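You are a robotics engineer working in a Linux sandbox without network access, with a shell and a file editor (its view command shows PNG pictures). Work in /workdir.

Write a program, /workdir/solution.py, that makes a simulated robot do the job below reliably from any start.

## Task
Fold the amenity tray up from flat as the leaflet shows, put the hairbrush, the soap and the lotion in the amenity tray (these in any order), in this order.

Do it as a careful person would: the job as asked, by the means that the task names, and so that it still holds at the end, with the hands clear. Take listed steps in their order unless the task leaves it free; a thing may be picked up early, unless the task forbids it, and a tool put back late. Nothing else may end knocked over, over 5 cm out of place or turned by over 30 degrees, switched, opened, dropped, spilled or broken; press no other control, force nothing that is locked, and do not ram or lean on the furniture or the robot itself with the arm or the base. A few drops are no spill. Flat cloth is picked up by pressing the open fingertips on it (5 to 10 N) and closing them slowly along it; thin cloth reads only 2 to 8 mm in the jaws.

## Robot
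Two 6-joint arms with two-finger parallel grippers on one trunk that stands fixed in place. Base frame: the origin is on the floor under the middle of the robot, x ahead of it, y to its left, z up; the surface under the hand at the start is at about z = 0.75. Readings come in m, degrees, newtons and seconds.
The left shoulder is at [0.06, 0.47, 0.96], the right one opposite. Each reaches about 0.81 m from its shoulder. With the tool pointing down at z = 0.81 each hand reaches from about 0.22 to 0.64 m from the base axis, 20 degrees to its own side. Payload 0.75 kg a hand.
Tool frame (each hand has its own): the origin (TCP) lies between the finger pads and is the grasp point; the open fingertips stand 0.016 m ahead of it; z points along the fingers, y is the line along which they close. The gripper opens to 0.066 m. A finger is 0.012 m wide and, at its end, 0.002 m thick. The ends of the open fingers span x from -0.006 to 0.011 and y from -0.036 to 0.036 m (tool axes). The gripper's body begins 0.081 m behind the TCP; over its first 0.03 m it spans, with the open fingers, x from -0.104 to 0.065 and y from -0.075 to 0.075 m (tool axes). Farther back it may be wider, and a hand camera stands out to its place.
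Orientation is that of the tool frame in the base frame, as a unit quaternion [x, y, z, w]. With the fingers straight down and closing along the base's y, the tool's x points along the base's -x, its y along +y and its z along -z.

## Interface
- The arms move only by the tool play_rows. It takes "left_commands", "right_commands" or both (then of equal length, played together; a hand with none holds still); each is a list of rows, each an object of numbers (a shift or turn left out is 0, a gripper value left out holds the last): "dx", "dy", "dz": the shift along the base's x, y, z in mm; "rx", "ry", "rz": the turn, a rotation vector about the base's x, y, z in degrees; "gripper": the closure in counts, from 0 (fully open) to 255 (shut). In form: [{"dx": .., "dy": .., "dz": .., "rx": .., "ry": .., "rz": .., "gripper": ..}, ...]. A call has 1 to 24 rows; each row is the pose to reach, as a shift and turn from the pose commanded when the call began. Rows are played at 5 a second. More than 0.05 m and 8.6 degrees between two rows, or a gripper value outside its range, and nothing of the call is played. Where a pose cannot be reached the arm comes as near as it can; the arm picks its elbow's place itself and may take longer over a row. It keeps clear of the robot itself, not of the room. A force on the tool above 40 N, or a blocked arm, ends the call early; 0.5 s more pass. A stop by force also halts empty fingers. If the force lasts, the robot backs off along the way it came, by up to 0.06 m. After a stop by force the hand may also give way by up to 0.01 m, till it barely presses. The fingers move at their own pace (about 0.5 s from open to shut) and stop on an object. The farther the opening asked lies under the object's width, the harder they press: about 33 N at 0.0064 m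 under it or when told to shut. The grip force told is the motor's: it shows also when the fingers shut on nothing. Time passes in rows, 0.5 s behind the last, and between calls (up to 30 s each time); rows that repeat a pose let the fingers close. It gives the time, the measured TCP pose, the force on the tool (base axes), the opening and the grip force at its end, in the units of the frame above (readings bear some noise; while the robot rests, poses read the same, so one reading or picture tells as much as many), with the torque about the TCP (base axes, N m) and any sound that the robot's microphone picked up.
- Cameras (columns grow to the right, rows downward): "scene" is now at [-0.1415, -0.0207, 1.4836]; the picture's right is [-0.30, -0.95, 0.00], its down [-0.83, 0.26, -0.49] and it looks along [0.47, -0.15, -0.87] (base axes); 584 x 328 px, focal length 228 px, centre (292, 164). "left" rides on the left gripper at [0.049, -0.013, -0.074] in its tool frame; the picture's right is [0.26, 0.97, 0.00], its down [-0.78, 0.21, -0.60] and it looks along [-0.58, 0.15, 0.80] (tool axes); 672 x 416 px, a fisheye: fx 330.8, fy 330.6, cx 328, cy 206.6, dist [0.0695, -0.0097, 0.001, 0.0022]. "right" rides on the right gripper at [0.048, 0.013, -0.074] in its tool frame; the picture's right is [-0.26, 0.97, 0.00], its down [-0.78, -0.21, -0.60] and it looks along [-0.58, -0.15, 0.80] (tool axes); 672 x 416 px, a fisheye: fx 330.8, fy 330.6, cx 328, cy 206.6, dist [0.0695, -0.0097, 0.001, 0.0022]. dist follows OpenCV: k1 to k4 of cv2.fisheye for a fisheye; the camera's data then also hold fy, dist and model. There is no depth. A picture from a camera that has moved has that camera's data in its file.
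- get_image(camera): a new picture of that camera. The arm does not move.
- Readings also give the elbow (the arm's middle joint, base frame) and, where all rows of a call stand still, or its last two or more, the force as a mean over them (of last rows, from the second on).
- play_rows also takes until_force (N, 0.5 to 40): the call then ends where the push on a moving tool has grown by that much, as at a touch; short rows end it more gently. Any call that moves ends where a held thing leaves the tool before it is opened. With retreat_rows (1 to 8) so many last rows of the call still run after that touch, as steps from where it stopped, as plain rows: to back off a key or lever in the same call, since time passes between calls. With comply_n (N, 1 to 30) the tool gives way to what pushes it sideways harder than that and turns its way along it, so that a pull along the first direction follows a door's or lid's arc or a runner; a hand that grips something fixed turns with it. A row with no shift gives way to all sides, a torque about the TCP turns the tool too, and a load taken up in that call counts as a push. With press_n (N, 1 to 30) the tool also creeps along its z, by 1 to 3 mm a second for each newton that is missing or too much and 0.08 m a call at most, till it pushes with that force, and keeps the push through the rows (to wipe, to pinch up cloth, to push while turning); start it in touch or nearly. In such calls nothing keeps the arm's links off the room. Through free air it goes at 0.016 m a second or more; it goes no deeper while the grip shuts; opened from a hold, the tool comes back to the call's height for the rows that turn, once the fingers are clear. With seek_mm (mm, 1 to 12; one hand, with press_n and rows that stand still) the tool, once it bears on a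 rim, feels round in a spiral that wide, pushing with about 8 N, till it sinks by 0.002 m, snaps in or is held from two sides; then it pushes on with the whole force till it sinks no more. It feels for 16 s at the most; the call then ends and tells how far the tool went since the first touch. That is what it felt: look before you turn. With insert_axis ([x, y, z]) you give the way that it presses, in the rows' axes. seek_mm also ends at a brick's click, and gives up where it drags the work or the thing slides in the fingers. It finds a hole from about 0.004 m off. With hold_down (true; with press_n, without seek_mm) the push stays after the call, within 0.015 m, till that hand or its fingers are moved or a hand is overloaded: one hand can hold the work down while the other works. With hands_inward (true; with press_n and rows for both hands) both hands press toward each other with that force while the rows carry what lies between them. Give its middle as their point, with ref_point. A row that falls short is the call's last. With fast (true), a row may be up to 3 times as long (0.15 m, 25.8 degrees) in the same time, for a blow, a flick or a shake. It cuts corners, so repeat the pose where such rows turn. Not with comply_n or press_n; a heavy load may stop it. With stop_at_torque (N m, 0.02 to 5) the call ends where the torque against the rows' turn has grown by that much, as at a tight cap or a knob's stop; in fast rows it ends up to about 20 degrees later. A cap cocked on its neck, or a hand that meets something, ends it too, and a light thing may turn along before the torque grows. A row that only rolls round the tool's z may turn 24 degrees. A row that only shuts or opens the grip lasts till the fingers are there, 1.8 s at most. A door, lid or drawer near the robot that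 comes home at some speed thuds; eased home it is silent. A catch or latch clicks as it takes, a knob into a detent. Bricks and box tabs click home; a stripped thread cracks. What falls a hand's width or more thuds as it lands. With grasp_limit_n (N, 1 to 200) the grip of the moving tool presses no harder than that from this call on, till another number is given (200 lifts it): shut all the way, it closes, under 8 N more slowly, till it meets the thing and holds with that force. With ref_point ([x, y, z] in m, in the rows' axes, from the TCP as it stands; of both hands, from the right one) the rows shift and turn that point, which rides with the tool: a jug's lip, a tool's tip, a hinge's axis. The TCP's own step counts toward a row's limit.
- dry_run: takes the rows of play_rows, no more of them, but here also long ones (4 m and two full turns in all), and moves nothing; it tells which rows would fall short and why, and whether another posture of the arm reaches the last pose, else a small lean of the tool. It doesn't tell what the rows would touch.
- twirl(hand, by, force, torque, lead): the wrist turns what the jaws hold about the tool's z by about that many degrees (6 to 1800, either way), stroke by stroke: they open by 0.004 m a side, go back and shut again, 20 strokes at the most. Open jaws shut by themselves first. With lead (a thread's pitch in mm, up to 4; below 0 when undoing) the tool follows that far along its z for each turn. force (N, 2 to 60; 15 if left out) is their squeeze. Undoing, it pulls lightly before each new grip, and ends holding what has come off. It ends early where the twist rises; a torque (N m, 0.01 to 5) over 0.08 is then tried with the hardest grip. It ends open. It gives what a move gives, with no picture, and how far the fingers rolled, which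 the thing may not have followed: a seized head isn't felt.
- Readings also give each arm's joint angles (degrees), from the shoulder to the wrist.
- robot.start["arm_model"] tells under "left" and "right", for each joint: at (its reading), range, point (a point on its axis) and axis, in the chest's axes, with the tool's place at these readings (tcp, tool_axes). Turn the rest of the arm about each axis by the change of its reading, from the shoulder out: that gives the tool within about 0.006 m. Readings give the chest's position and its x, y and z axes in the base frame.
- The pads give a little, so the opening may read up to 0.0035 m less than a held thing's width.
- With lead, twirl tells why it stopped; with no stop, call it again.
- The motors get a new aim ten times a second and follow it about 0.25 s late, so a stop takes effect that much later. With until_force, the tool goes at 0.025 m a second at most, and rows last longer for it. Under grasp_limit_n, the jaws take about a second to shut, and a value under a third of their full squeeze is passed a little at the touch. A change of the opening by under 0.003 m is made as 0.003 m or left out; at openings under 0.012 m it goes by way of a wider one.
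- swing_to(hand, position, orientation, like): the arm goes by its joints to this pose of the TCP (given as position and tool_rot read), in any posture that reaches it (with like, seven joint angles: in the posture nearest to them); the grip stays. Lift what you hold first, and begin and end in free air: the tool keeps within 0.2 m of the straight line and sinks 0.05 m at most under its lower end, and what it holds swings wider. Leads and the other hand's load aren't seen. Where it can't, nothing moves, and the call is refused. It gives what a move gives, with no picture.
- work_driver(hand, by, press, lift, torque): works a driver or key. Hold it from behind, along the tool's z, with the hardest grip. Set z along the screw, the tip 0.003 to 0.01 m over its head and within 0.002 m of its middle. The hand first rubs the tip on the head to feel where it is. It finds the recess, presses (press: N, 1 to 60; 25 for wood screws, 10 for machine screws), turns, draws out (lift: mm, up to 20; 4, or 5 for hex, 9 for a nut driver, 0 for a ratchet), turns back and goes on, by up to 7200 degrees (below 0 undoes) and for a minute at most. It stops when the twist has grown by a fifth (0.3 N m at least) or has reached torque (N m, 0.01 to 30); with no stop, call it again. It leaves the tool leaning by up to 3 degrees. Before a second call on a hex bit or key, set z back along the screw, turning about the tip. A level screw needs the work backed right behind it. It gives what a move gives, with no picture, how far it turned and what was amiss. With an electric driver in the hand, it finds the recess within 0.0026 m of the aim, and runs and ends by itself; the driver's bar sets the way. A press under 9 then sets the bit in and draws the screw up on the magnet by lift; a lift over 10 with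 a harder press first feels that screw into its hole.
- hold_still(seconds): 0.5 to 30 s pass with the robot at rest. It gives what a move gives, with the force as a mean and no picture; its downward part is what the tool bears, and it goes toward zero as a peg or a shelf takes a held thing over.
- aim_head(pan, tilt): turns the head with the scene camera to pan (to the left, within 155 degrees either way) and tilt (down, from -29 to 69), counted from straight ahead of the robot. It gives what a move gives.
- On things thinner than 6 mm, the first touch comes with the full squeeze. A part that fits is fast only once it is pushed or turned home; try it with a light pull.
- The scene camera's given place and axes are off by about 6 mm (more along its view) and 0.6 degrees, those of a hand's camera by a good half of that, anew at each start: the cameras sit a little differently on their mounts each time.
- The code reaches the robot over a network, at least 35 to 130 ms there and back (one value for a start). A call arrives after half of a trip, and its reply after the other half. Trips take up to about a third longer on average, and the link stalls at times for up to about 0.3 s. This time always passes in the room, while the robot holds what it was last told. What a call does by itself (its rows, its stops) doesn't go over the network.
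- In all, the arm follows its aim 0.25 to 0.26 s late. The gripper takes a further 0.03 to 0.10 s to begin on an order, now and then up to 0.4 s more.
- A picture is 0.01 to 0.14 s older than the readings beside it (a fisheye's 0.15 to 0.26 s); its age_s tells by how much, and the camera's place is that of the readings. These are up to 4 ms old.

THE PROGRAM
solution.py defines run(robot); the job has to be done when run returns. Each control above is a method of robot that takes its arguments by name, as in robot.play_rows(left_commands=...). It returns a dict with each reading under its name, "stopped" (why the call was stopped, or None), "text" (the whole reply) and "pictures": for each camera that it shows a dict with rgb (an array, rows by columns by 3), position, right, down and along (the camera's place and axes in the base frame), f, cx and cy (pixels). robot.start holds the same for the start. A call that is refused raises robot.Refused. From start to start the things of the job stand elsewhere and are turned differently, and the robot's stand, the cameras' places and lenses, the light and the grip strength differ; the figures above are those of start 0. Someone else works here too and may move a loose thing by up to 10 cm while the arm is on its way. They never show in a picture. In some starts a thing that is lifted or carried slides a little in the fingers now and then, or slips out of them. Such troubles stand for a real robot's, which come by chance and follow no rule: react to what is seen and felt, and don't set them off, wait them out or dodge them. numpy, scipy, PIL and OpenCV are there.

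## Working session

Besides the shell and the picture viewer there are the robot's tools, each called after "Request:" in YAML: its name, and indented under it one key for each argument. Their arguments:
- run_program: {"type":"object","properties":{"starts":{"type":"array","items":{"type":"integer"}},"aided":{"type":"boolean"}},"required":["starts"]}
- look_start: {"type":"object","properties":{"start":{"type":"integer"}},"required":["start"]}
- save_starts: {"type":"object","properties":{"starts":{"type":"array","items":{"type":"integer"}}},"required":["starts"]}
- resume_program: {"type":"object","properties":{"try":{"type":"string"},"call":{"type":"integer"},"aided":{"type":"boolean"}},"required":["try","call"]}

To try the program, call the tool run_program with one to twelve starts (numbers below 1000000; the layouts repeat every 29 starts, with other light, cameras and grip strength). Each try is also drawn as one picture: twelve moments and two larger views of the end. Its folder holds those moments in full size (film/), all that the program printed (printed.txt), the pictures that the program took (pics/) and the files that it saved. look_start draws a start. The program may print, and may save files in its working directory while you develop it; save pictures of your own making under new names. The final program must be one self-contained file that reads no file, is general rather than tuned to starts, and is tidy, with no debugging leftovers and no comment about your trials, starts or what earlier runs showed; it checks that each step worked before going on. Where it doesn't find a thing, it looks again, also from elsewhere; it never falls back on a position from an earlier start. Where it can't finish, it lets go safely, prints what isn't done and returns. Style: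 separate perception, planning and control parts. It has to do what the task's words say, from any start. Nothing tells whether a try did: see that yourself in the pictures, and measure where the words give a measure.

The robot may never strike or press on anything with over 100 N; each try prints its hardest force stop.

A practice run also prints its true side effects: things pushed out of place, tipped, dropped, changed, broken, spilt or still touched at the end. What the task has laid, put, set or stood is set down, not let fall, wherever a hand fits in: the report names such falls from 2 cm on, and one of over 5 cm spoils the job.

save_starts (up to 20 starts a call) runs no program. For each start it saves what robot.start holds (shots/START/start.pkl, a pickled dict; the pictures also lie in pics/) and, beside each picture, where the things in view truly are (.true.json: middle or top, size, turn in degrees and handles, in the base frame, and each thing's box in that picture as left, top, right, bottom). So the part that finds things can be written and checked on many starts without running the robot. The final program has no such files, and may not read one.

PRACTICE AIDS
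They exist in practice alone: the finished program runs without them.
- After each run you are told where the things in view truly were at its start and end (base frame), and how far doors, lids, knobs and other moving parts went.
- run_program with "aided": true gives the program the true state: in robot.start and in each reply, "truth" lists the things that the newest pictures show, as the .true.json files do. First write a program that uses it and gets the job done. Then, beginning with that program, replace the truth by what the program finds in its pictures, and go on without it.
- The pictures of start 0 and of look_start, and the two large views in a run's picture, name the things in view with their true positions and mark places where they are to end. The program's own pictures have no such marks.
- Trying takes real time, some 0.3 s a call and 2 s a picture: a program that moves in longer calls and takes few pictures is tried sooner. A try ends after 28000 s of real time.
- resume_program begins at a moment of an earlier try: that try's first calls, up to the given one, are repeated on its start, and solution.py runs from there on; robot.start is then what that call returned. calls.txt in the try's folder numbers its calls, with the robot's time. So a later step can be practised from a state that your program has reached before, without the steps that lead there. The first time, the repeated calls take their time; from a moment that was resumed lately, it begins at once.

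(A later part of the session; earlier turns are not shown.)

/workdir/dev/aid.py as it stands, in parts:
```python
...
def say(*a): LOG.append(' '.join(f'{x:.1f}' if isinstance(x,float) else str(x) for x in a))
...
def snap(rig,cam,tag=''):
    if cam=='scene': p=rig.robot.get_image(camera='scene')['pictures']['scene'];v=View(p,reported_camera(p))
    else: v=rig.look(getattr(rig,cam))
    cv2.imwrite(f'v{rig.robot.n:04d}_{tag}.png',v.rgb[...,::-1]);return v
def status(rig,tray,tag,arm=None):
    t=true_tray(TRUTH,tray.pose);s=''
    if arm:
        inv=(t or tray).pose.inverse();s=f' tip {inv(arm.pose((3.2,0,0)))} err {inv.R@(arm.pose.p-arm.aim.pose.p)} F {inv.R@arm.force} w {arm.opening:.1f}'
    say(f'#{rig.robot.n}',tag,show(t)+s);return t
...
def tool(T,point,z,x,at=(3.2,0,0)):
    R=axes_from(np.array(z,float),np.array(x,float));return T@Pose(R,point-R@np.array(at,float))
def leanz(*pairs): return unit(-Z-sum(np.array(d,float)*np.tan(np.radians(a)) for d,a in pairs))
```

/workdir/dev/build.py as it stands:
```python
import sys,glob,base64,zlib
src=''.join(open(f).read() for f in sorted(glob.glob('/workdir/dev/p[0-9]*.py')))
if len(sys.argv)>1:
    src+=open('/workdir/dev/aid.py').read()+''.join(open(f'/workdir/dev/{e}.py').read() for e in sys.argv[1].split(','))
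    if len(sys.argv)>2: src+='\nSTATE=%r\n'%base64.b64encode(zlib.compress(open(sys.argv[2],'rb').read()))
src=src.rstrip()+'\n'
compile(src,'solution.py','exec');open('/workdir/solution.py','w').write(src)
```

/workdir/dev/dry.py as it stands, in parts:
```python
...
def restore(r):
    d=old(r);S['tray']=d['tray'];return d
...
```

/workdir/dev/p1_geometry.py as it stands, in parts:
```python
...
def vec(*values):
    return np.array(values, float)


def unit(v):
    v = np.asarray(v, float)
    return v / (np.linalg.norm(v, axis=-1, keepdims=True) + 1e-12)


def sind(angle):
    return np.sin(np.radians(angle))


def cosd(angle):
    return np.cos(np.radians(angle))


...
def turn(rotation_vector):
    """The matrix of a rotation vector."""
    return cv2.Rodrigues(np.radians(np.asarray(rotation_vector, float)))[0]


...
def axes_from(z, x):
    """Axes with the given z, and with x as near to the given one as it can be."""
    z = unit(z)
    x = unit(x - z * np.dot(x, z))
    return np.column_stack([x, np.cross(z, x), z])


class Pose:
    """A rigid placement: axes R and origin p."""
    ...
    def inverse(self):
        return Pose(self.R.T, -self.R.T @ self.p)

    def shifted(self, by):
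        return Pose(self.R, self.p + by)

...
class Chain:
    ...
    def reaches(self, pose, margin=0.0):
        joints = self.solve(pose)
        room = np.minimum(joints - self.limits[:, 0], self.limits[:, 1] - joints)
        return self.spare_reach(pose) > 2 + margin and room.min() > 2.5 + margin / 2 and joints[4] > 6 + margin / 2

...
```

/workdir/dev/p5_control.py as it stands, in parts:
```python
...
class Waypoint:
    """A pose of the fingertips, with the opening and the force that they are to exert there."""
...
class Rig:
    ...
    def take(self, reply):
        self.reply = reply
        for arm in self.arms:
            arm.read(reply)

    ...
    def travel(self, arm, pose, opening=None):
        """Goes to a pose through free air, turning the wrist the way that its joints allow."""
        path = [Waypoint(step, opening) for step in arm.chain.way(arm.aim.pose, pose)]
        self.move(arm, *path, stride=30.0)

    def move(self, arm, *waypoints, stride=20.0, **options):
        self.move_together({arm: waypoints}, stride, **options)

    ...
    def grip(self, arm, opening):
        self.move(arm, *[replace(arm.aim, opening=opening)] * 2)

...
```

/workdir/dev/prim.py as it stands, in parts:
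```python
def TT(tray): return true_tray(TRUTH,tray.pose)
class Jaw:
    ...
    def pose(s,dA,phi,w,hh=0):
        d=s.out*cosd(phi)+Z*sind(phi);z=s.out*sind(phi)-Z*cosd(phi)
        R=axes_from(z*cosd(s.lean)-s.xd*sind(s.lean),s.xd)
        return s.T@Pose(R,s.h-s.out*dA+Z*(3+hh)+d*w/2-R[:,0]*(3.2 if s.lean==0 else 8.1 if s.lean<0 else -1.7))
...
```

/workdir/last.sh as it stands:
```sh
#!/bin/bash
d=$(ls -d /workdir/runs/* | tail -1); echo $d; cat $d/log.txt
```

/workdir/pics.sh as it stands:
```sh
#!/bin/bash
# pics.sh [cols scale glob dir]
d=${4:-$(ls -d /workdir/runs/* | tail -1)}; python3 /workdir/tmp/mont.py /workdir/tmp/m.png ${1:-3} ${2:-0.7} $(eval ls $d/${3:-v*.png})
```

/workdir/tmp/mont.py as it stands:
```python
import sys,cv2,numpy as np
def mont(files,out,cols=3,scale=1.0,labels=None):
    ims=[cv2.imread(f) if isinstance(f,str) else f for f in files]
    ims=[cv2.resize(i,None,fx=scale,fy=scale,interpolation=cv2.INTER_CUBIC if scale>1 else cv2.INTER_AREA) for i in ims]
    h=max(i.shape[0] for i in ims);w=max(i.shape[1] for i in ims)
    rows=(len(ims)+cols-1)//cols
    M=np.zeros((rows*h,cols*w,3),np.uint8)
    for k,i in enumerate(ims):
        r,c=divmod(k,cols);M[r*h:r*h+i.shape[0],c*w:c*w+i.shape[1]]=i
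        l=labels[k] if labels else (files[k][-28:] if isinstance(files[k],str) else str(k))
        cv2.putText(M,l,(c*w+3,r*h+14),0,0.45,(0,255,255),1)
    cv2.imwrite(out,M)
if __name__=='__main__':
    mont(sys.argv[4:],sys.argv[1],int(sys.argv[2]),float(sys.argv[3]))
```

View /workdir/tmp/m.png

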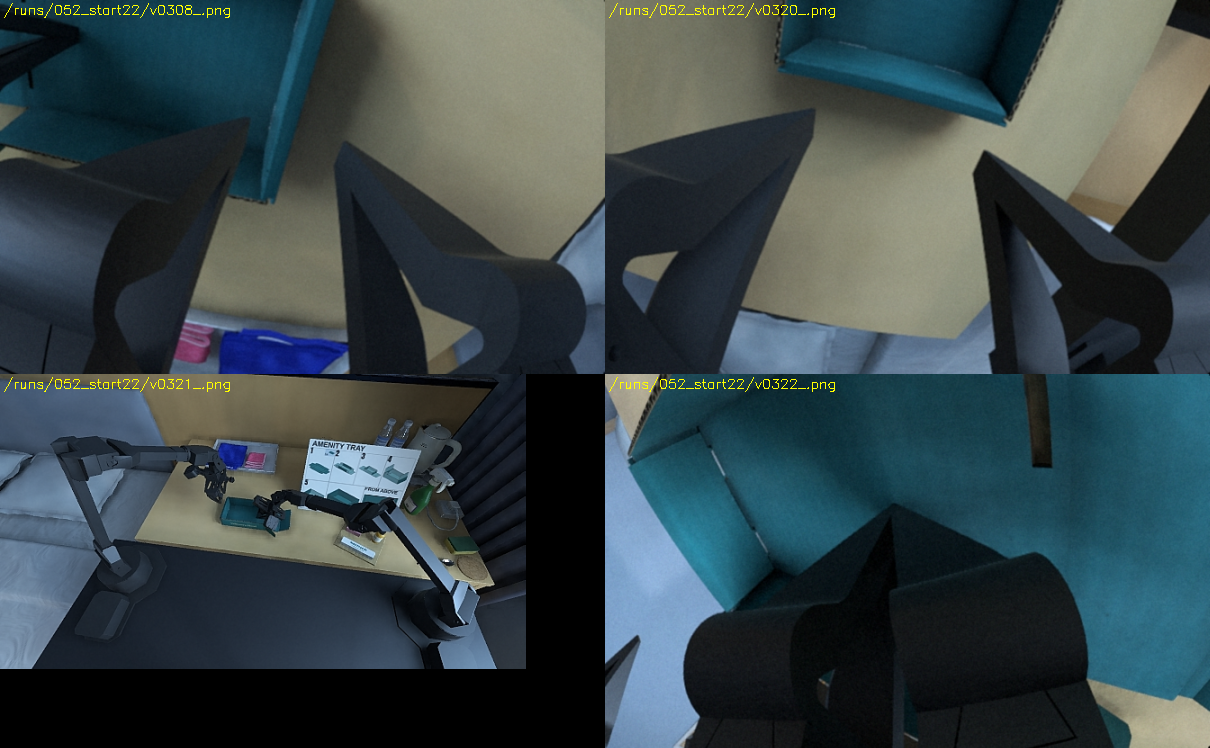

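```bash
cd /workdir; ls runs/052_start22 runs/052_start22/pics | head -50; python3 - <<'EOF'
import json,glob
f=sorted(glob.glob('/workdir/shots/22/pics/*scene*.true.json'))[0]
d=json.load(open(f))
for t in (d if isinstance(d,list) else d.get('things',d)):
    if 'tray' in t['name'] and ('left' in t['name'] or t['name'] in('amenity tray','amenity tray inside')): print(t)
EOF
```

```text
runs/052_start22:
calls.txt
cp320.pkl
film
film.png
log.txt
pics
printed.txt
solution.py
v0308_.png
v0320_.png
v0321_.png
v0322_.png

runs/052_start22/pics:
371_left.json
371_left.png
372_left.json
372_left.png
385_left.json
385_left.png
386_scene.json
386_scene.png
387_right.json
387_right.png
{'name': 'amenity tray', 'centre': [0.337, 0.013, 0.751], 'size': [0.196, 0.118, 0.003], 'yaw': 85.0, 'tilt': 0, 'foot_top_z': [0.75, 0.753], 'box': [178, 184, 241, 233]}
{'name': 'amenity tray inside', 'top': [0.333, 0.013, 0.753], 'size': [0.152, 0.091], 'yaw': 85.0}
{'name': 'amenity tray left outer wall', 'centre': [0.328, -0.109, 0.751], 'moves': 'turns', 'axis': [-1.0, 0.08, 0.0], 'pivot': [0.329, -0.085, 0.751], 'now': 0.0, 'shut_open': [90.0, 0.0], 'box': [231, 179, 254, 209]}
{'name': 'amenity tray left front ear', 'centre': [0.409, -0.114, 0.751], 'handles': [[0.403, -0.135, 0.751]], 'moves': 'turns', 'axis': [-1.0, 0.08, 0.0], 'pivot': [0.413, -0.088, 0.751], 'now': -0.0, 'shut_open': [90.0, 0.0], 'box': [226, 173, 243, 183]}
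{'name': 'amenity tray left wall top', 'centre': [0.325, -0.136, 0.751], 'moves': 'turns', 'axis': [-1.0, 0.08, 0.0], 'pivot': [0.326, -0.133, 0.751], 'now': -0.0, 'shut_open': [90.0, 0.0], 'box': [243, 179, 254, 203]}
{'name': 'amenity tray left back ear', 'centre': [0.246, -0.101, 0.751], 'handles': [[0.248, -0.122, 0.751]], 'moves': 'turns', 'axis': [-1.0, 0.08, 0.0], 'pivot': [0.246, -0.075, 0.751], 'now': 0.0, 'shut_open': [90.0, 0.0], 'box': [240, 204, 257, 220]}
```

View /workdir/runs/052_start22/film.png

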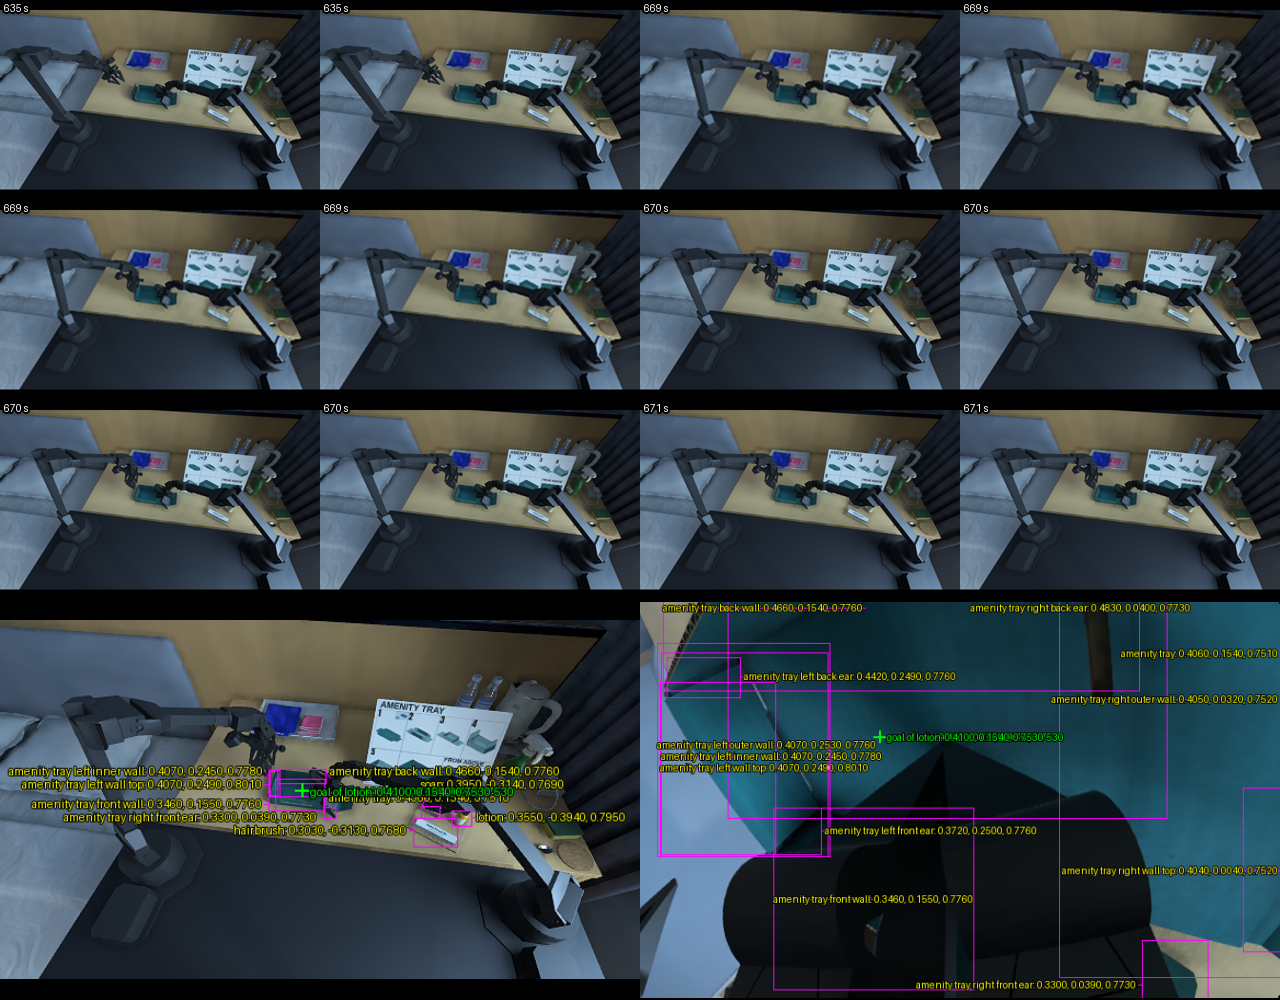

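```bash
cd /workdir; tail -8 runs/051_start22/calls.txt | cut -c1-250; cat > dev/x32.py <<'EOF'
def peek(rig,T,target,frm,tag):
    L=rig.left;target=np.array(target,float);frm=np.array(frm,float)
    for roll in (0,):
        d=unit(target-frm);best=None
        Rc=axes_from(d,Y)@np.eye(3)
        for k in range(0,360,15):
            P=T@Pose(axes_from(d,turn(d*k)@unit(np.cross(d,vec(.1,.2,1)))),frm)@L.mount.inverse()
            tip=T.inverse()(P.p)
            if L.chain.reaches(P,5) and (best is None or tip[2]>best[0]): best=(tip[2],P)
    say(tag,T.inverse()(best[1].p));rig.travel(L,best[1],66);snap(rig,'left',tag)
def experiment(robot):
    d=restore(robot);rig,tray=d['rig'],d['tray'];L,R=rig.left,rig.right
    T=TT(tray).pose
    for k in('amenity tray','amenity tray left outer wall','amenity tray left wall top','amenity tray left inner wall'): say(TRUTH.get(k))
    rig.move(R,Waypoint(R.aim.pose,0));rig.move(R,R.aim.pose.shifted(vec(0,-60,100)));rig.move(R,R.aim.pose.shifted(vec(0,-120,30)))
    snap(rig,'right');snap(rig,'left');status(rig,tray,'free')
    for k in('amenity tray','amenity tray left outer wall','amenity tray left wall top','amenity tray left inner wall'): say(TRUTH.get(k))
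    P=lambda x,z,lean:tool(T,vec(x,0,z),leanz((-X,lean)),-X)
    for x,z,lean,sx in ((55,60,0,-1),(40,25,0,1),(55,15,20,1)):
        Q=tool(T,vec(x,0,z),leanz((X,-lean)),-X*1)
        Q=tool(T,vec(x,0,z),leanz((-X,lean)),-X)
        rig.travel(L,Q.shifted(Z*(90-z)),66);rig.move(L,Q);snap(rig,'left');rig.move(L,Q.shifted(Z*(90-z)))
    rig.take(robot.hold_still(seconds=30));snap(rig,'left');status(rig,tray,'later')
EOF
python3 dev/build.py prim,x32 runs/052_start22/cp320.pkl
```

```text
300 647.0 s play_rows
301 648.3 s play_rows
302 649.7 s play_rows
303 651.0 s play_rows
304 652.0 s play_rows
305 653.6 s play_rows
306 655.2 s play_rows
307 655.3 s get_image
```

Request:
resume_program:
  try: "052_start22"
  call: 320
  aided: true

```text
start 22: the program ran to its end; ended at 717 s after 19 calls; force stops 0; side effects: none; picture: runs/053_start22/film.png
truly, at the start (base frame, m): amenity tray middle [0.337, 0.013, 0.751], turned 85.0 degrees; hairbrush middle [0.303, -0.313, 0.768], turned -116.0 degrees; amenity tray inside top [0.333, 0.013, 0.753], turned 85.0 degrees; soap middle [0.395, -0.314, 0.769], turned -116.0 degrees; lotion middle [0.355, -0.394, 0.795], turned -116.0 degrees; amenity tray front wall middle [0.42, 0.006, 0.751], turned to -0.0 degrees (shut 90.0, open 0.0); amenity tray back wall middle [0.255, 0.02, 0.751], turned to -0.0 degrees (shut 90.0, open 0.0); amenity tray right outer wall middle [0.347, 0.135, 0.751], turned to 0.0 degrees (shut 90.0, open 0.0); amenity tray left outer wall middle [0.328, -0.109, 0.751], turned to 0.0 degrees (shut 90.0, open 0.0); amenity tray right front ear middle [0.429, 0.127, 0.751], turned to 0.0 degrees (shut 90.0, open 0.0); amenity tray right wall top middle [0.349, 0.162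, 0.751], turned to -0.0 degrees (shut 90.0, open 0.0); amenity tray left front ear middle [0.409, -0.114, 0.751], turned to -0.0 degrees (shut 90.0, open 0.0); amenity tray right back ear middle [0.266, 0.14, 0.751], turned to -0.0 degrees (shut 90.0, open 0.0); amenity tray left wall top middle [0.325, -0.136, 0.751], turned to -0.0 degrees (shut 90.0, open 0.0); amenity tray left back ear middle [0.246, -0.101, 0.751], turned to 0.0 degrees (shut 90.0, open 0.0); toiletries board middle [0.346, -0.334, 0.754], turned -116.0 degrees
truly, at the end (base frame, m): amenity tray middle [0.405, 0.153, 0.751], turned -91.0 degrees; hairbrush middle [0.303, -0.313, 0.768], turned -116.0 degrees; amenity tray inside top [0.409, 0.153, 0.753], turned -91.0 degrees; soap middle [0.395, -0.314, 0.769], turned -116.0 degrees; lotion middle [0.355, -0.394, 0.795], turned -116.0 degrees; amenity tray left wall top middle [0.406, 0.249, 0.801], turned to 69.9 degrees (shut 90.0, open 0.0); amenity tray left inner wall middle [0.406, 0.245, 0.778], turned to 107.8 degrees (shut 90.0, open 0.0); amenity tray left outer wall middle [0.406, 0.252, 0.776], turned to 89.7 degrees (shut 90.0, open 0.0); amenity tray left back ear middle [0.441, 0.248, 0.776], turned to 89.5 degrees (shut 90.0, open 0.0); amenity tray left front ear middle [0.372, 0.249, 0.776], turned to 89.5 degrees (shut 90.0, open 0.0); amenity tray back wall middle [0.466, 0.153, 0.776], turned to 86.3 degrees (shut 90.0, open 0.0); amenity tray front wall middle [0.345, 0.154, 0.776], turned to 87.0 degrees (shut 90.0, open 0.0); amenity tray right inner wall middle [0.403, -0.021, 0.763], turned to 27.5 degrees (shut 90.0, open 0.0); amenity tray right wall top middle [0.403, 0.004, 0.752], turned to 0.0 degrees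 (shut 90.0, open 0.0); amenity tray right outer wall middle [0.404, 0.031, 0.752], turned to 0.2 degrees (shut 90.0, open 0.0); amenity tray right front ear middle [0.329, 0.038, 0.773], turned to -34.4 degrees (shut 90.0, open 0.0)
truly, parts that move: amenity tray front wall turns from 90 (shut) to 0 (open) degrees: -0 at the start, -0 to 87 on the way, 87 at the end; amenity tray back wall turns from 90 (shut) to 0 (open) degrees: -0 at the start, -0 to 86.3 on the way, 86.3 at the end; amenity tray right outer wall turns from 90 (shut) to 0 (open) degrees: 0 at the start, 0 to 0.2 on the way, 0.2 at the end; amenity tray left outer wall turns from 90 (shut) to 0 (open) degrees: 0 at the start, 0 to 89.7 on the way, 89.7 at the end; amenity tray right front ear turns from 90 (shut) to 0 (open) degrees: 0 at the start, -34.4 to 0 on the way, -34.4 at the end; amenity tray right wall top turns from 90 (shut) to 0 (open) degrees: -0 at the start, -0 to -0 on the way, 0 at the end; amenity tray left front ear turns from 90 (shut) to 0 (open) degrees: -0 at the start, -0 to 89.5 on the way, 89.5 at the end; amenity tray right back ear turns from 90 (shut) to 0 (open) degrees: -0 at the start, -44.6 to -0 on the way, -44.6 at the end
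```

```bash
cd /workdir; ./last.sh | sed 's/ -(e[^)]*)//' | cut -c1-300; ./pics.sh 2 1.0 'v03[23]*.png'
```

```text
/workdir/runs/053_start22
{'name': 'amenity tray', 'centre': [0.406, 0.154, 0.751], 'size': [0.196, 0.118, 0.003], 'yaw': -91.0, 'tilt': 0, 'foot_top_z': [0.75, 0.753]}
{'name': 'amenity tray left outer wall', 'centre': [0.407, 0.253, 0.776], 'moves': 'turns', 'axis': [1.0, -0.01, 0.0], 'pivot': [0.407, 0.253, 0.751], 'now': 89.7, 'shut_open': [90.0, 0.0]}
{'name': 'amenity tray left wall top', 'centre': [0.407, 0.249, 0.801], 'moves': 'turns', 'axis': [1.0, -0.01, 0.0], 'pivot': [0.407, 0.253, 0.8], 'now': 69.8, 'shut_open': [90.0, 0.0]}
{'name': 'amenity tray left inner wall', 'centre': [0.407, 0.245, 0.778], 'handles': [[0.407, 0.245, 0.763]], 'moves': 'turns', 'axis': [1.0, -0.01, 0.0], 'pivot': [0.407, 0.246, 0.802], 'now': 108.0, 'shut_open': [90.0, 0.0]}
#325 free [407.0 151.3 89.6] W 87,86 +(e 90,90 o 90,70,108)
{'name': 'amenity tray', 'centre': [0.405, 0.153, 0.751], 'size': [0.196, 0.118, 0.003], 'yaw': -91.0, 'tilt': 0, 'foot_top_z': [0.75, 0.753]}
{'name': 'amenity tray left outer wall', 'centre': [0.406, 0.252, 0.776], 'moves': 'turns', 'axis': [1.0, -0.01, 0.0], 'pivot': [0.406, 0.252, 0.751], 'now': 89.7, 'shut_open': [90.0, 0.0]}
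{'name': 'amenity tray left wall top', 'centre': [0.406, 0.249, 0.801], 'moves': 'turns', 'axis': [1.0, -0.01, 0.0], 'pivot': [0.406, 0.252, 0.8], 'now': 69.9, 'shut_open': [90.0, 0.0]}
{'name': 'amenity tray left inner wall', 'centre': [0.406, 0.245, 0.778], 'handles': [[0.406, 0.244, 0.763]], 'moves': 'turns', 'axis': [1.0, -0.01, 0.0], 'pivot': [0.406, 0.246, 0.802], 'now': 107.8, 'shut_open': [90.0, 0.0]}
#339 later [407.0 151.3 89.6] W 87,86 +(e 90,90 o 90,70,108)
```

View /workdir/tmp/m.png

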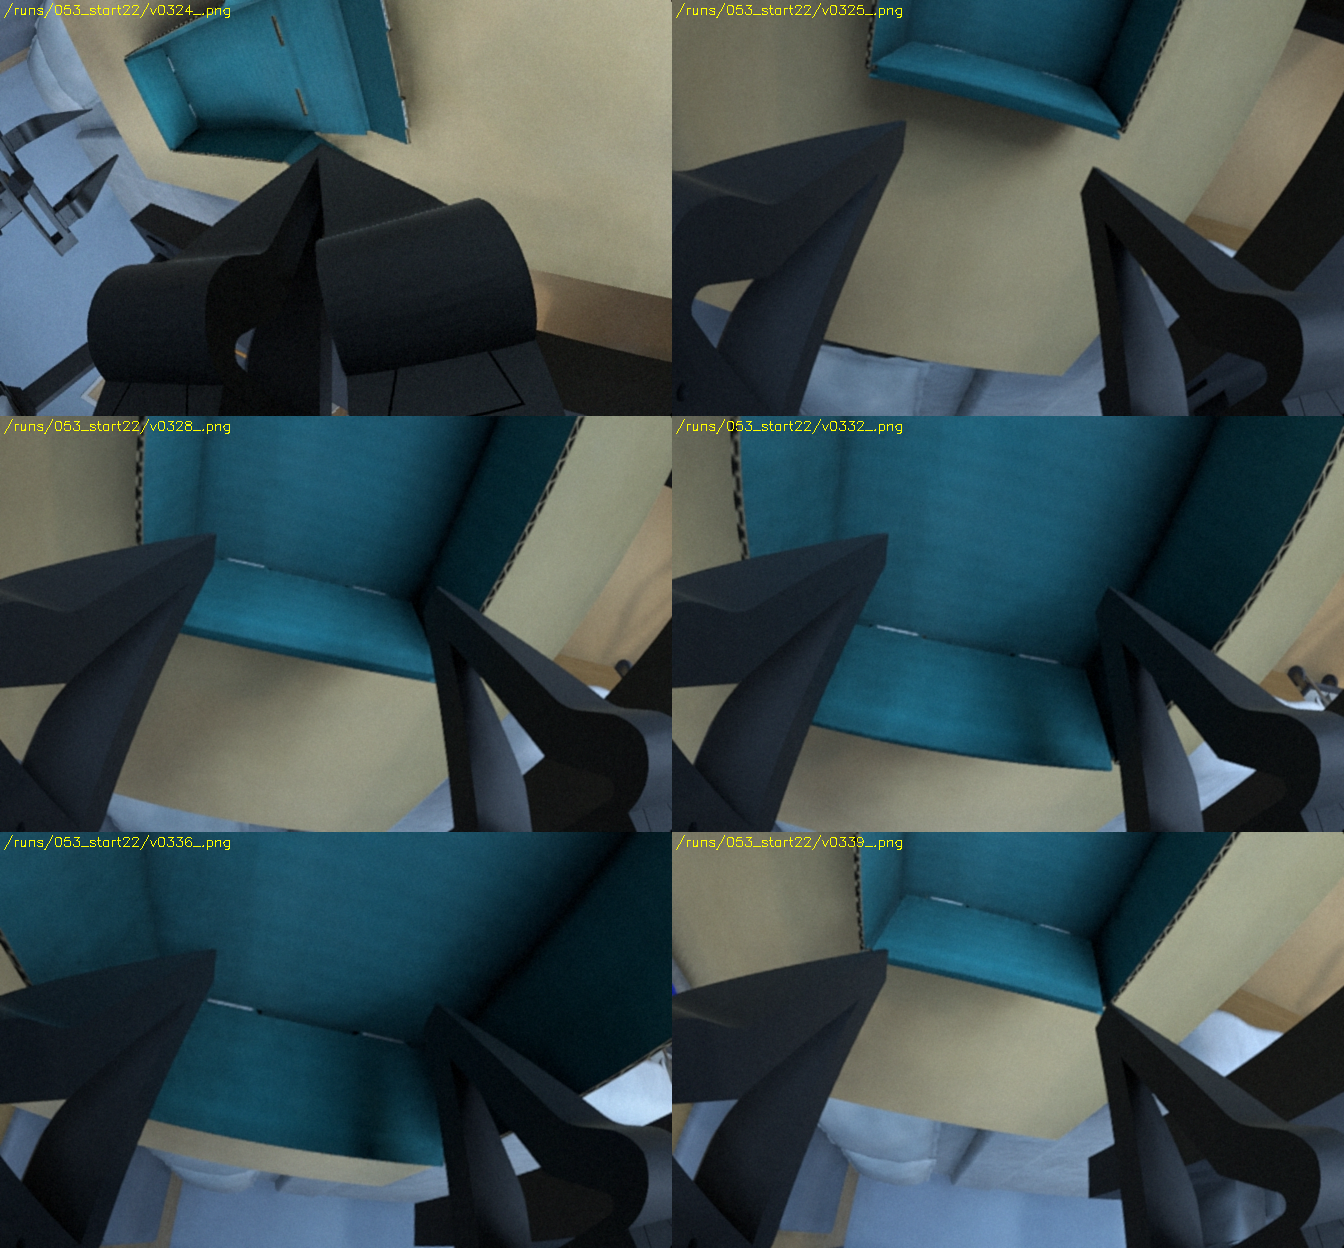

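```bash
cd /workdir; python3 - <<'EOF'
import cv2,numpy as np
a=cv2.imread('/workdir/runs/053_start22/v0336_.png')[140:240,190:450];b=cv2.imread('/workdir/runs/053_start22/v0332_.png')[180:280,180:440]
m=np.vstack([a,b]).astype(float);m=np.clip(m*2.2,0,255).astype(np.uint8)
cv2.imwrite('/workdir/tmp/m.png',cv2.resize(m,None,fx=4,fy=4,interpolation=cv2.INTER_CUBIC))
EOF
cat > dev/x33.py <<'EOF'
def rep(rig,tray,tag):
    t=TT(tray);o,a,i=[t.folds[k,1] for k in('outer','top','inner')];d=lambda a:vec(cosd(a),sind(a))
    tab=vec(98.3,1.5)+48*d(o)+6.9*d(o+a)+48.8*d(o+a+i);L=rig.left
    say(f'#{rig.robot.n}',tag,o,a,i,'tab %.2f %.2f'%tuple(tab),f'w {L.opening:.1f} G',rig.reply['left_grasp_force'],'F',t.pose.R.T@L.force,'tip',t.pose.inverse()(L.pose((3.2,0,0))))
def experiment(robot):
    d=restore(robot);rig,tray=d['rig'],d['tray'];L,R=rig.left,rig.right
    snap(rig,'left');T=TT(tray).pose
    P=lambda z,psi=0,x=94.5:tool(T,vec(x,0,z),leanz((X,psi)),Y)
    rig.travel(L,P(90),30);rig.move(L,P(20));rig.move(L,P(12),stride=4);rig.grip(L,14);rep(rig,tray,'in')
    for lim in (2,4,6,8,11,14,20):
        rig.move(L,*[Waypoint(P(12),0)]*4,grasp_limit_n=lim);rep(rig,tray,f'lim {lim}')
    for lim in (12,8,6,4,2):
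        rig.move(L,*[Waypoint(P(12),0)]*4,grasp_limit_n=lim);rep(rig,tray,f'lim {lim}')
    rig.move(L,*[Waypoint(P(12),0)]*4,grasp_limit_n=8)
    for psi in(-4,-8,-12):
        rig.move(L,Waypoint(P(12,psi),0,-6*Z),stride=4);rep(rig,tray,f'psi {psi}')
    rig.move(L,Waypoint(P(12),0),stride=4);rig.move(L,*[Waypoint(P(12),30)]*3,grasp_limit_n=200);rep(rig,tray,'open');rig.move(L,P(90))
    Q=lambda z,x=93:tool(T,vec(x,0,z),-Z,-X)
    rig.travel(L,Q(90),56);rig.move(L,Q(58));rig.move(L,Q(53),stride=3)
    for N in (15,30,36):
        rig.move(L,Waypoint(Q(52),56,-N*Z),stride=5);rep(rig,tray,f'push {N}')
    rig.move(L,Q(56),stride=10);rig.move(L,Q(110))
EOF
python3 dev/build.py prim,x33 runs/052_start22/cp320.pkl
```

```text
(no output)
```

View /workdir/tmp/m.png

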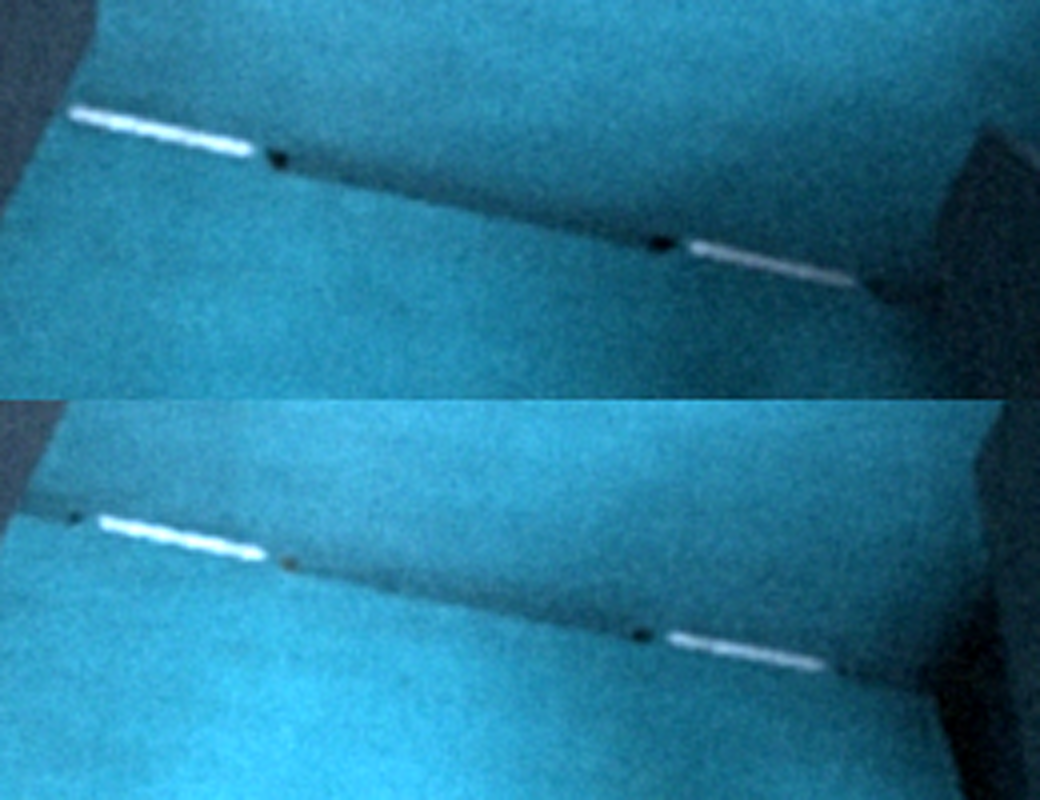

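Request:
resume_program:
  try: "052_start22"
  call: 320
  aided: true

```text
start 22: the program ran to its end; ended at 718 s after 32 calls; force stops 0; side effects: amenity is still touched; picture: runs/054_start22/film.png
truly, at the start (base frame, m): amenity tray middle [0.337, 0.013, 0.751], turned 85.0 degrees; hairbrush middle [0.303, -0.313, 0.768], turned -116.0 degrees; amenity tray inside top [0.333, 0.013, 0.753], turned 85.0 degrees; soap middle [0.395, -0.314, 0.769], turned -116.0 degrees; lotion middle [0.355, -0.394, 0.795], turned -116.0 degrees; amenity tray front wall middle [0.42, 0.006, 0.751], turned to -0.0 degrees (shut 90.0, open 0.0); amenity tray back wall middle [0.255, 0.02, 0.751], turned to -0.0 degrees (shut 90.0, open 0.0); amenity tray right outer wall middle [0.347, 0.135, 0.751], turned to 0.0 degrees (shut 90.0, open 0.0); amenity tray left outer wall middle [0.328, -0.109, 0.751], turned to 0.0 degrees (shut 90.0, open 0.0); amenity tray right front ear middle [0.429, 0.127, 0.751], turned to 0.0 degrees (shut 90.0, open 0.0); amenity tray right wall top middle [0.349, 0.162, 0.751], turned to -0.0 degrees (shut 90.0, open 0.0); amenity tray left front ear middle [0.409, -0.114, 0.751], turned to -0.0 degrees (shut 90.0, open 0.0); amenity tray right back ear middle [0.266, 0.14, 0.751], turned to -0.0 degrees (shut 90.0, open 0.0); amenity tray left wall top middle [0.325, -0.136, 0.751], turned to -0.0 degrees (shut 90.0, open 0.0); amenity tray left back ear middle [0.246, -0.101, 0.751], turned to 0.0 degrees (shut 90.0, open 0.0); toiletries board middle [0.346, -0.334, 0.754], turned -116.0 degrees
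truly, at the end (base frame, m): amenity tray middle [0.406, 0.154, 0.751], turned -91.0 degrees; hairbrush middle [0.303, -0.313, 0.768], turned -116.0 degrees; amenity tray inside top [0.41, 0.154, 0.753], turned -91.0 degrees; soap middle [0.395, -0.314, 0.769], turned -116.0 degrees; lotion middle [0.355, -0.394, 0.795], turned -116.0 degrees; amenity tray right outer wall middle [0.405, 0.032, 0.752], turned to 0.2 degrees (shut 90.0, open 0.0); amenity tray left wall top middle [0.407, 0.25, 0.799], turned to 90.7 degrees (shut 90.0, open 0.0); amenity tray front wall middle [0.346, 0.155, 0.776], turned to 88.1 degrees (shut 90.0, open 0.0); amenity tray back wall middle [0.466, 0.154, 0.776], turned to 88.2 degrees (shut 90.0, open 0.0); amenity tray right front ear middle [0.33, 0.039, 0.774], turned to -34.4 degrees (shut 90.0, open 0.0); amenity tray right wall top middle [0.404, 0.005, 0.752], turned to 0.0 degrees (shut 90.0, open 0.0); amenity tray left inner wall middle [0.407, 0.246, 0.776], turned to 88.5 degrees (shut 90.0, open 0.0); amenity tray left outer wall middle [0.407, 0.253, 0.776], turned to 89.4 degrees (shut 90.0, open 0.0); amenity tray right back ear middle [0.483, 0.04, 0.774], turned to -44.6 degrees (shut 90.0, open 0.0); amenity tray left front ear middle [0.373, 0.25, 0.775], turned to 89.5 degrees (shut 90.0, open 0.0); amenity tray left back ear middle [0.441, 0.249, 0.775], turned to 89.5 degrees (shut 90.0, open 0.0)
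truly, parts that move: amenity tray front wall turns from 90 (shut) to 0 (open) degrees: -0 at the start, -0 to 88.1 on the way, 88.1 at the end; amenity tray back wall turns from 90 (shut) to 0 (open) degrees: -0 at the start, -0 to 88.2 on the way, 88.2 at the end; amenity tray right outer wall turns from 90 (shut) to 0 (open) degrees: 0 at the start, 0 to 0.2 on the way, 0.2 at the end; amenity tray left outer wall turns from 90 (shut) to 0 (open) degrees: 0 at the start, 0 to 90.5 on the way, 89.4 at the end; amenity tray right front ear turns from 90 (shut) to 0 (open) degrees: 0 at the start, -34.4 to 0 on the way, -34.4 at the end; amenity tray right wall top turns from 90 (shut) to 0 (open) degrees: -0 at the start, -0 to -0 on the way, 0 at the end; amenity tray left front ear turns from 90 (shut) to 0 (open) degrees: -0 at the start, -0 to 90 on the way, 89.5 at the end; amenity tray right back ear turns from 90 (shut) to 0 (open) degrees: -0 at the start, -44.6 to -0 on the way, -44.6 at the end
```

```bash
cd /workdir; ./last.sh | sed 's/ -(e[^)]*)//' | cut -c1-300
```

```text
/workdir/runs/054_start22
#325 in 89.7 69.8 107.8 tab 89.79 3.17 w 14.6 G 0.1 F [-0.4 -1.   1. ] tip [95.3 -0.1 11.1]
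#326 lim 2 89.9 71.8 108.3 tab 91.83 2.87 w 9.0 G 3.5 F [-0.7 -0.7  2.5] tip [94.9  0.4 10.9]
#327 lim 4 89.8 73.0 107.2 tab 91.88 2.74 w 9.0 G 3.1 F [-0.5 -1.5  2.1] tip [95.   0.4 10.8]
#328 lim 6 89.8 73.2 107.0 tab 91.87 2.72 w 9.0 G 6.0 F [ 0.9 -0.8  1.9] tip [95.   0.4 10.7]
#329 lim 8 89.8 73.5 106.7 tab 91.86 2.68 w 8.7 G 8.6 F [-1.2 -0.6  2.1] tip [95.   0.4 10.7]
#330 lim 11 89.8 73.5 106.7 tab 91.86 2.68 w 8.7 G 10.2 F [-0.8 -0.4  1.3] tip [95.   0.4 10.7]
#331 lim 14 89.8 73.7 106.5 tab 91.85 2.66 w 8.7 G 12.1 F [-0.4 -1.   2.7] tip [95.   0.4 10.7]
#332 lim 20 89.8 73.7 106.6 tab 91.94 2.66 w 8.4 G 20.6 F [ 0.3 -0.1  2.1] tip [95.   0.4 10.7]
#333 lim 12 89.8 73.7 106.5 tab 91.85 2.66 w 8.7 G 12.8 F [-0.9 -2.4  3.6] tip [95.   0.4 10.7]
#334 lim 8 89.8 73.8 106.4 tab 91.85 2.65 w 8.7 G 8.3 F [-0.5 -1.4  4.6] tip [95.   0.4 10.7]
#335 lim 6 89.8 74.0 106.2 tab 91.84 2.62 w 9.0 G 6.8 F [-0.1 -2.1  4.9] tip [95.   0.4 10.6]
#336 lim 4 89.8 74.5 105.8 tab 91.91 2.57 w 9.0 G 4.3 F [ 0.2 -1.2  0.9] tip [95.4  0.5 10.8]
#337 lim 2 89.7 75.9 104.4 tab 91.87 2.42 w 9.2 G 2.6 F [-1.  -2.5  2.4] tip [95.4  0.5 10.6]
#339 psi -4 90.4 79.4 101.1 tab 91.94 1.93 w 9.0 G 8.1 F [1.  2.  1.9] tip [95.4  0.6 10.3]
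  #340 heard: click, click
#340 psi -8 90.5 79.6 100.9 tab 91.94 1.89 w 9.8 G 9.8 F [3.2 3.4 3.3] tip [95.6  0.7 10.1]
#341 psi -12 90.5 79.6 100.9 tab 91.94 1.89 w 12.6 G 9.6 F [3.2 2.8 1.5] tip [96.9  1.   9.8]
#343 open 89.5 79.7 99.3 tab 90.66 2.01 w 30.0 G 0.0 F [-1.3 -0.5  0.7] tip [95.1  0.5 10.2]
#348 push 15 90.4 87.8 92.7 tab 91.83 0.92 w 55.4 G 0.1 F [-0.5 -2.9 13.6] tip [92.4 -0.7 52.6]
#349 push 30 90.1 90.5 90.1 tab 91.91 0.63 w 55.4 G 0.0 F [-0.7 -2.3 24.2] tip [92.5 -0.8 52.3]
#350 push 36 89.8 90.7 89.8 tab 91.82 0.64 w 55.4 G 0.1 F [-0.3 -2.  29.1] tip [92.8 -0.8 52.2]
```

```bash
cd /workdir
cat dev/p3_perception.py; cat tmp/env.py
```

```text
# ======================================================================================
# Perception
# ======================================================================================

def reported_camera(picture):
    axes = np.column_stack([picture["right"], picture["down"], picture["along"]])
    return Pose(Rotation.from_matrix(axes).as_matrix(), np.array(picture["position"]) * 1000)


def sample(image, pixels, outside=np.nan):
    return map_coordinates(image, [pixels[..., 1], pixels[..., 0]], order=1, cval=outside, output=float)


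class View:
    """A picture with its lens, its camera's pose and the parts of it that the robot hides."""

    def __init__(self, picture, camera):
        self.rgb = np.asarray(picture["rgb"])
        self.camera = camera
        self.focal = vec(picture["f"], picture.get("fy", picture["f"]))
        self.centre = vec(picture["cx"], picture["cy"])
        self.fisheye = np.array(picture["dist"]) if picture.get("model") == "fisheye" else None
        self.hidden = np.zeros(self.rgb.shape[:2], np.uint8)
        self.smooth = cv2.GaussianBlur(self.rgb.astype(np.float32), (0, 0), 0.7)
        red, green, blue = np.moveaxis(self.smooth + 6, 2, 0)
        self.teal = np.log((green + blue) / (2 * red))

    def radius_of(self, angle):
        if self.fisheye is None:
            return np.tan(np.minimum(angle, 1.45))
        return angle * np.polyval([*self.fisheye[::-1], 1], np.minimum(angle, 1.6) ** 2)

    def project(self, points, camera=None):
        camera = camera or self.camera
        local = (points - camera.p) @ camera.R
        off_axis = np.hypot(local[..., 0], local[..., 1]) + 1e-9
        scale = self.radius_of(np.arctan2(off_axis, local[..., 2])) / off_axis
        return local[..., :2] * scale[..., None] * self.focal + self.centre

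    def paint(self, mask, solids, camera=None):
        """Draws convex solids, each given by its corners, into a mask."""
        for corners in solids:
            halfway = (corners[:, None] + corners[None]).reshape(-1, 3) / 2
            pixels = np.clip(self.project(halfway, camera), -3000, 3000)
            cv2.fillConvexPoly(mask, cv2.convexHull(np.round(pixels * 8).astype(np.int32)), 1, shift=3)
        return mask

    def hide(self, solids, margin):
        mask = self.paint(np.zeros_like(self.hidden), solids)
        self.hidden |= cv2.dilate(mask, np.ones((2 * margin + 1,) * 2, np.uint8))


def image_normals(view, camera, points, along, outward):
    """Pixels of edge points and the edges' normals there, which point to the outward side."""
    pixels = view.project(points, camera)
    normals = unit(view.project(points + 0.1 * along, camera) - pixels)[:, ::-1] * (1, -1)
    side = np.sum((view.project(points + 0.1 * outward, camera) - pixels) * normals, axis=1)
    return pixels, normals * np.where(side < 0, -1, 1)[:, None]


def find_steps(channel, pixels, normals, reach, plausible):
    """Looks along each normal for a rise in a channel; gives where it is, and whether there is one.

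    plausible(inner, outer) tells which pairs of pixels have the right colours for the edge's two sides.
    """
    span = 12
    offsets = np.arange(-reach - 3, reach + 3.1, 0.5)
    lines = pixels[:, None] + normals[:, None] * offsets[:, None]
    values = sample(channel, lines)
    rise = np.nan_to_num(values[:, 8:-4] - values[:, 4:-8]) * plausible(lines[:, :-span], lines[:, span:])
    rise *= 1 - 0.5 * np.abs(offsets[6:-6]) / reach
    best = rise.argmax(axis=1)
    profile = np.take_along_axis(values, best[:, None] + np.arange(span + 1), axis=1)
    low, high = profile[:, :2].mean(axis=1), profile[:, -2:].mean(axis=1)
    share = (profile - low[:, None]) / np.maximum(high - low, 1)[:, None]
    offset = offsets[best + span] - 0.5 * (share.sum(axis=1) - 0.5)
    found = (rise.max(axis=1) > 3) & np.isfinite(offset)
    return pixels + normals * np.nan_to_num(offset)[:, None], found


@dataclass
class Edges:
    """Model points matched with edges in a picture."""
    which: np.ndarray
    pixels: np.ndarray
    normals: np.ndarray
    expected: int

    def misfit(self, pixels):
        return np.sum((pixels - self.pixels) * self.normals, axis=1)


def match_outline(view, tray, reach, camera=None):
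    """Matches the tray's silhouette with the borders of the teal card in a picture."""
    camera = camera or view.camera
    place, outward, face = tray.rims()
    to_camera = camera.p - place
    contour = np.sum(outward * to_camera, axis=1) * np.sum(face * to_camera, axis=1) < 0
    pixels, normals = image_normals(view, camera, place, np.cross(face, outward), outward + face)
    covered = view.paint(view.hidden.copy(), tray.prisms().values(), camera)
    for distance in (3, 5, 8):
        contour &= sample(covered, pixels + distance * normals, 1) < 0.5
    which = np.flatnonzero(contour & (sample(view.hidden, pixels - 3 * normals, 1) < 0.5))
    red = view.smooth[..., 0]

    def plausible(inner, outer):
        card, beyond = sample(view.teal, inner), sample(view.teal, outer)
        return ((card > 0.3) & (card - beyond > 0.35) & (beyond < 0.3)
                & (sample(red, outer) > 1.8 * sample(red, inner)) & (sample(view.hidden, outer, 1) < 0.5))

    matched, found = find_steps(red, pixels[which], normals[which], reach, plausible)
    return Edges(which[found], matched[found], normals[which][found], len(which))


def robust_fit(misfit, start, spread, scale):
    """Minimises a robust misfit with a prior round zero; gives the result and the data's information."""
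    x = np.array(start, float)
    for _ in range(3):
        residual = misfit(x)
        J = np.column_stack([(misfit(x + step) - residual) / 0.01 for step in 0.01 * np.eye(len(x))])
        step = np.zeros_like(x)
        for _ in range(8):
            weight = 1 / (scale ** 2 + (residual + J @ step) ** 2)
            information = J.T @ (J * weight[:, None])
            step = -np.linalg.solve(information + np.diag(spread ** -2.0), J.T @ (residual * weight) + x / spread ** 2)
        x += step
    return x, information


def locate_camera(view, tray):
    """The camera's pose that fits a flat blank's outline, and its covariance; None if too little fits."""
    spread = vec(20, 20, 20, 4, 4, 4)
    x = np.zeros(6)
    for reach in (36, 24, 14, 8, 4, 3):
        edges = match_outline(view, tray, reach, view.camera.nudged(x))
        if len(edges.which) < 40:
            return None
        points = tray.rims(edges.which)[0]

        def misfit(step):
            return edges.misfit(view.project(points, view.camera.nudged(step)))

        x, information = robust_fit(misfit, x, spread, max(0.6, reach / 6))
    if np.sum(np.abs(misfit(x)) < 0.8) < max(40, 0.55 * edges.expected):
        return None
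    return view.camera.nudged(x), np.linalg.inv(information + np.diag(spread ** -2.0))


def finger_samples(opening):
    """Points on the fingers' outlines as their own camera sees them, with directions along and outward."""
    rows = []
    for side, ((a, b, first, last), outward) in itertools.product(SIDES, zip(FINGER_EDGES, (X + Y, Z - Y, -X - Y))):
        a, b = np.array(a), np.array(b)
        for share in np.linspace(first, last, 10):
            rows.append(np.array([a + share * (b - a) + Y * opening / 2, unit(b - a), outward]) * (1, side, 1))
    return np.moveaxis(np.array(rows), 1, 0)


def locate_mount(views, mount, opening):
    """The camera's pose on the gripper, from the outlines of the open fingers, and its covariance."""
    points, along, outward = finger_samples(opening)
    image = np.mean([view.smooth[..., 1] for view in views], axis=0)
    spread = vec(5, 5, 5, 0.5, 0.5, 0.5)
    x = np.zeros(6)

    def plausible(inner, outer):
        return sample(image, outer) > 1.15 * sample(image, inner)

    for reach in (26, 16, 8, 4, 3):
        pixels, normals = image_normals(views[0], mount.nudged(x), points, along, outward)
        matched, found = find_steps(image, pixels, normals, reach, plausible)
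        edges = Edges(np.flatnonzero(found), matched[found], normals[found], len(points))
        x, information = robust_fit(lambda step: edges.misfit(views[0].project(points[found], mount.nudged(step))),
                                    x, spread, max(0.6, reach / 5))
    return mount.nudged(x), np.linalg.inv(information + np.diag(spread ** -2.0))


def whitener(covariance):
    return np.linalg.inv(np.linalg.cholesky(covariance))


@dataclass
class Sighting:
    """A hand camera's pose as measured on the flat blank, which was taken to lie at a given pose."""
    hand: str
    joints: np.ndarray
    lie: int
    blank: Pose
    camera: Pose
    covariance: np.ndarray


CHAIN_SPREAD = vec(2, 2, 2, 3, 2, 3, 2, 2, 1, 0.2, 0.2, 0.7, 0.7)
MOUNT_SPREAD = vec(4, 4, 5, 0.5, 0.5, 0.5)
READING_NOISE = vec(0.35, 0.35, 0.35, 0.08, 0.08, 0.08)


def calibrate(chains, mounts, finger_fits, sightings):
    """Fits the arms' errors, the cameras' mounts and the places where the blank lay to all sightings."""
    hands = sorted({s.hand for s in sightings})
    lies = {s.lie: s.blank for s in sightings}
    spread = np.r_[np.tile(np.r_[CHAIN_SPREAD, MOUNT_SPREAD], len(hands)), np.tile(vec(30, 30, 10), len(lies))]
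    weights = [whitener(s.covariance + np.diag(READING_NOISE ** 2)) for s in sightings]
    finger_weights = {hand: whitener(finger_fits[hand][1] + np.diag(READING_NOISE ** 2) / 4) for hand in hands}

    def unpack(x):
        arms, slides = x[:19 * len(hands)].reshape(-1, 19), x[19 * len(hands):].reshape(-1, 3)
        return ({hand: chains[hand].corrected(e[:13]) for hand, e in zip(hands, arms)},
                {hand: mounts[hand].nudged(e[13:]) for hand, e in zip(hands, arms)},
                {lie: pose.nudged(vec(e[0], e[1], 0, 0, 0, e[2])) for (lie, pose), e in zip(lies.items(), slides)})

    def misfit(x):
        chain, mount, blank = unpack(x)
        parts = [weight @ (chain[s.hand].pose(s.joints) @ mount[s.hand]).step_to(
            blank[s.lie] @ s.blank.inverse() @ s.camera) for s, weight in zip(sightings, weights)]
        parts += [finger_weights[hand] @ mount[hand].step_to(finger_fits[hand][0]) for hand in hands]
        return np.concatenate([*parts, x / spread])

    x = least_squares(misfit, np.zeros(len(spread)), x_scale=spread, max_nfev=5).x
    return unpack(least_squares(misfit, x, x_scale=spread, loss="soft_l1", f_scale=2.5, max_nfev=8).x)


import sys,glob,pickle
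exec(''.join(open(f).read() for f in sorted(glob.glob('/workdir/dev/p[0-9]*.py')))+open('/workdir/dev/aid.py').read())
def load_cp(f): return fancy(pickle.load(open(f,'rb')))
```

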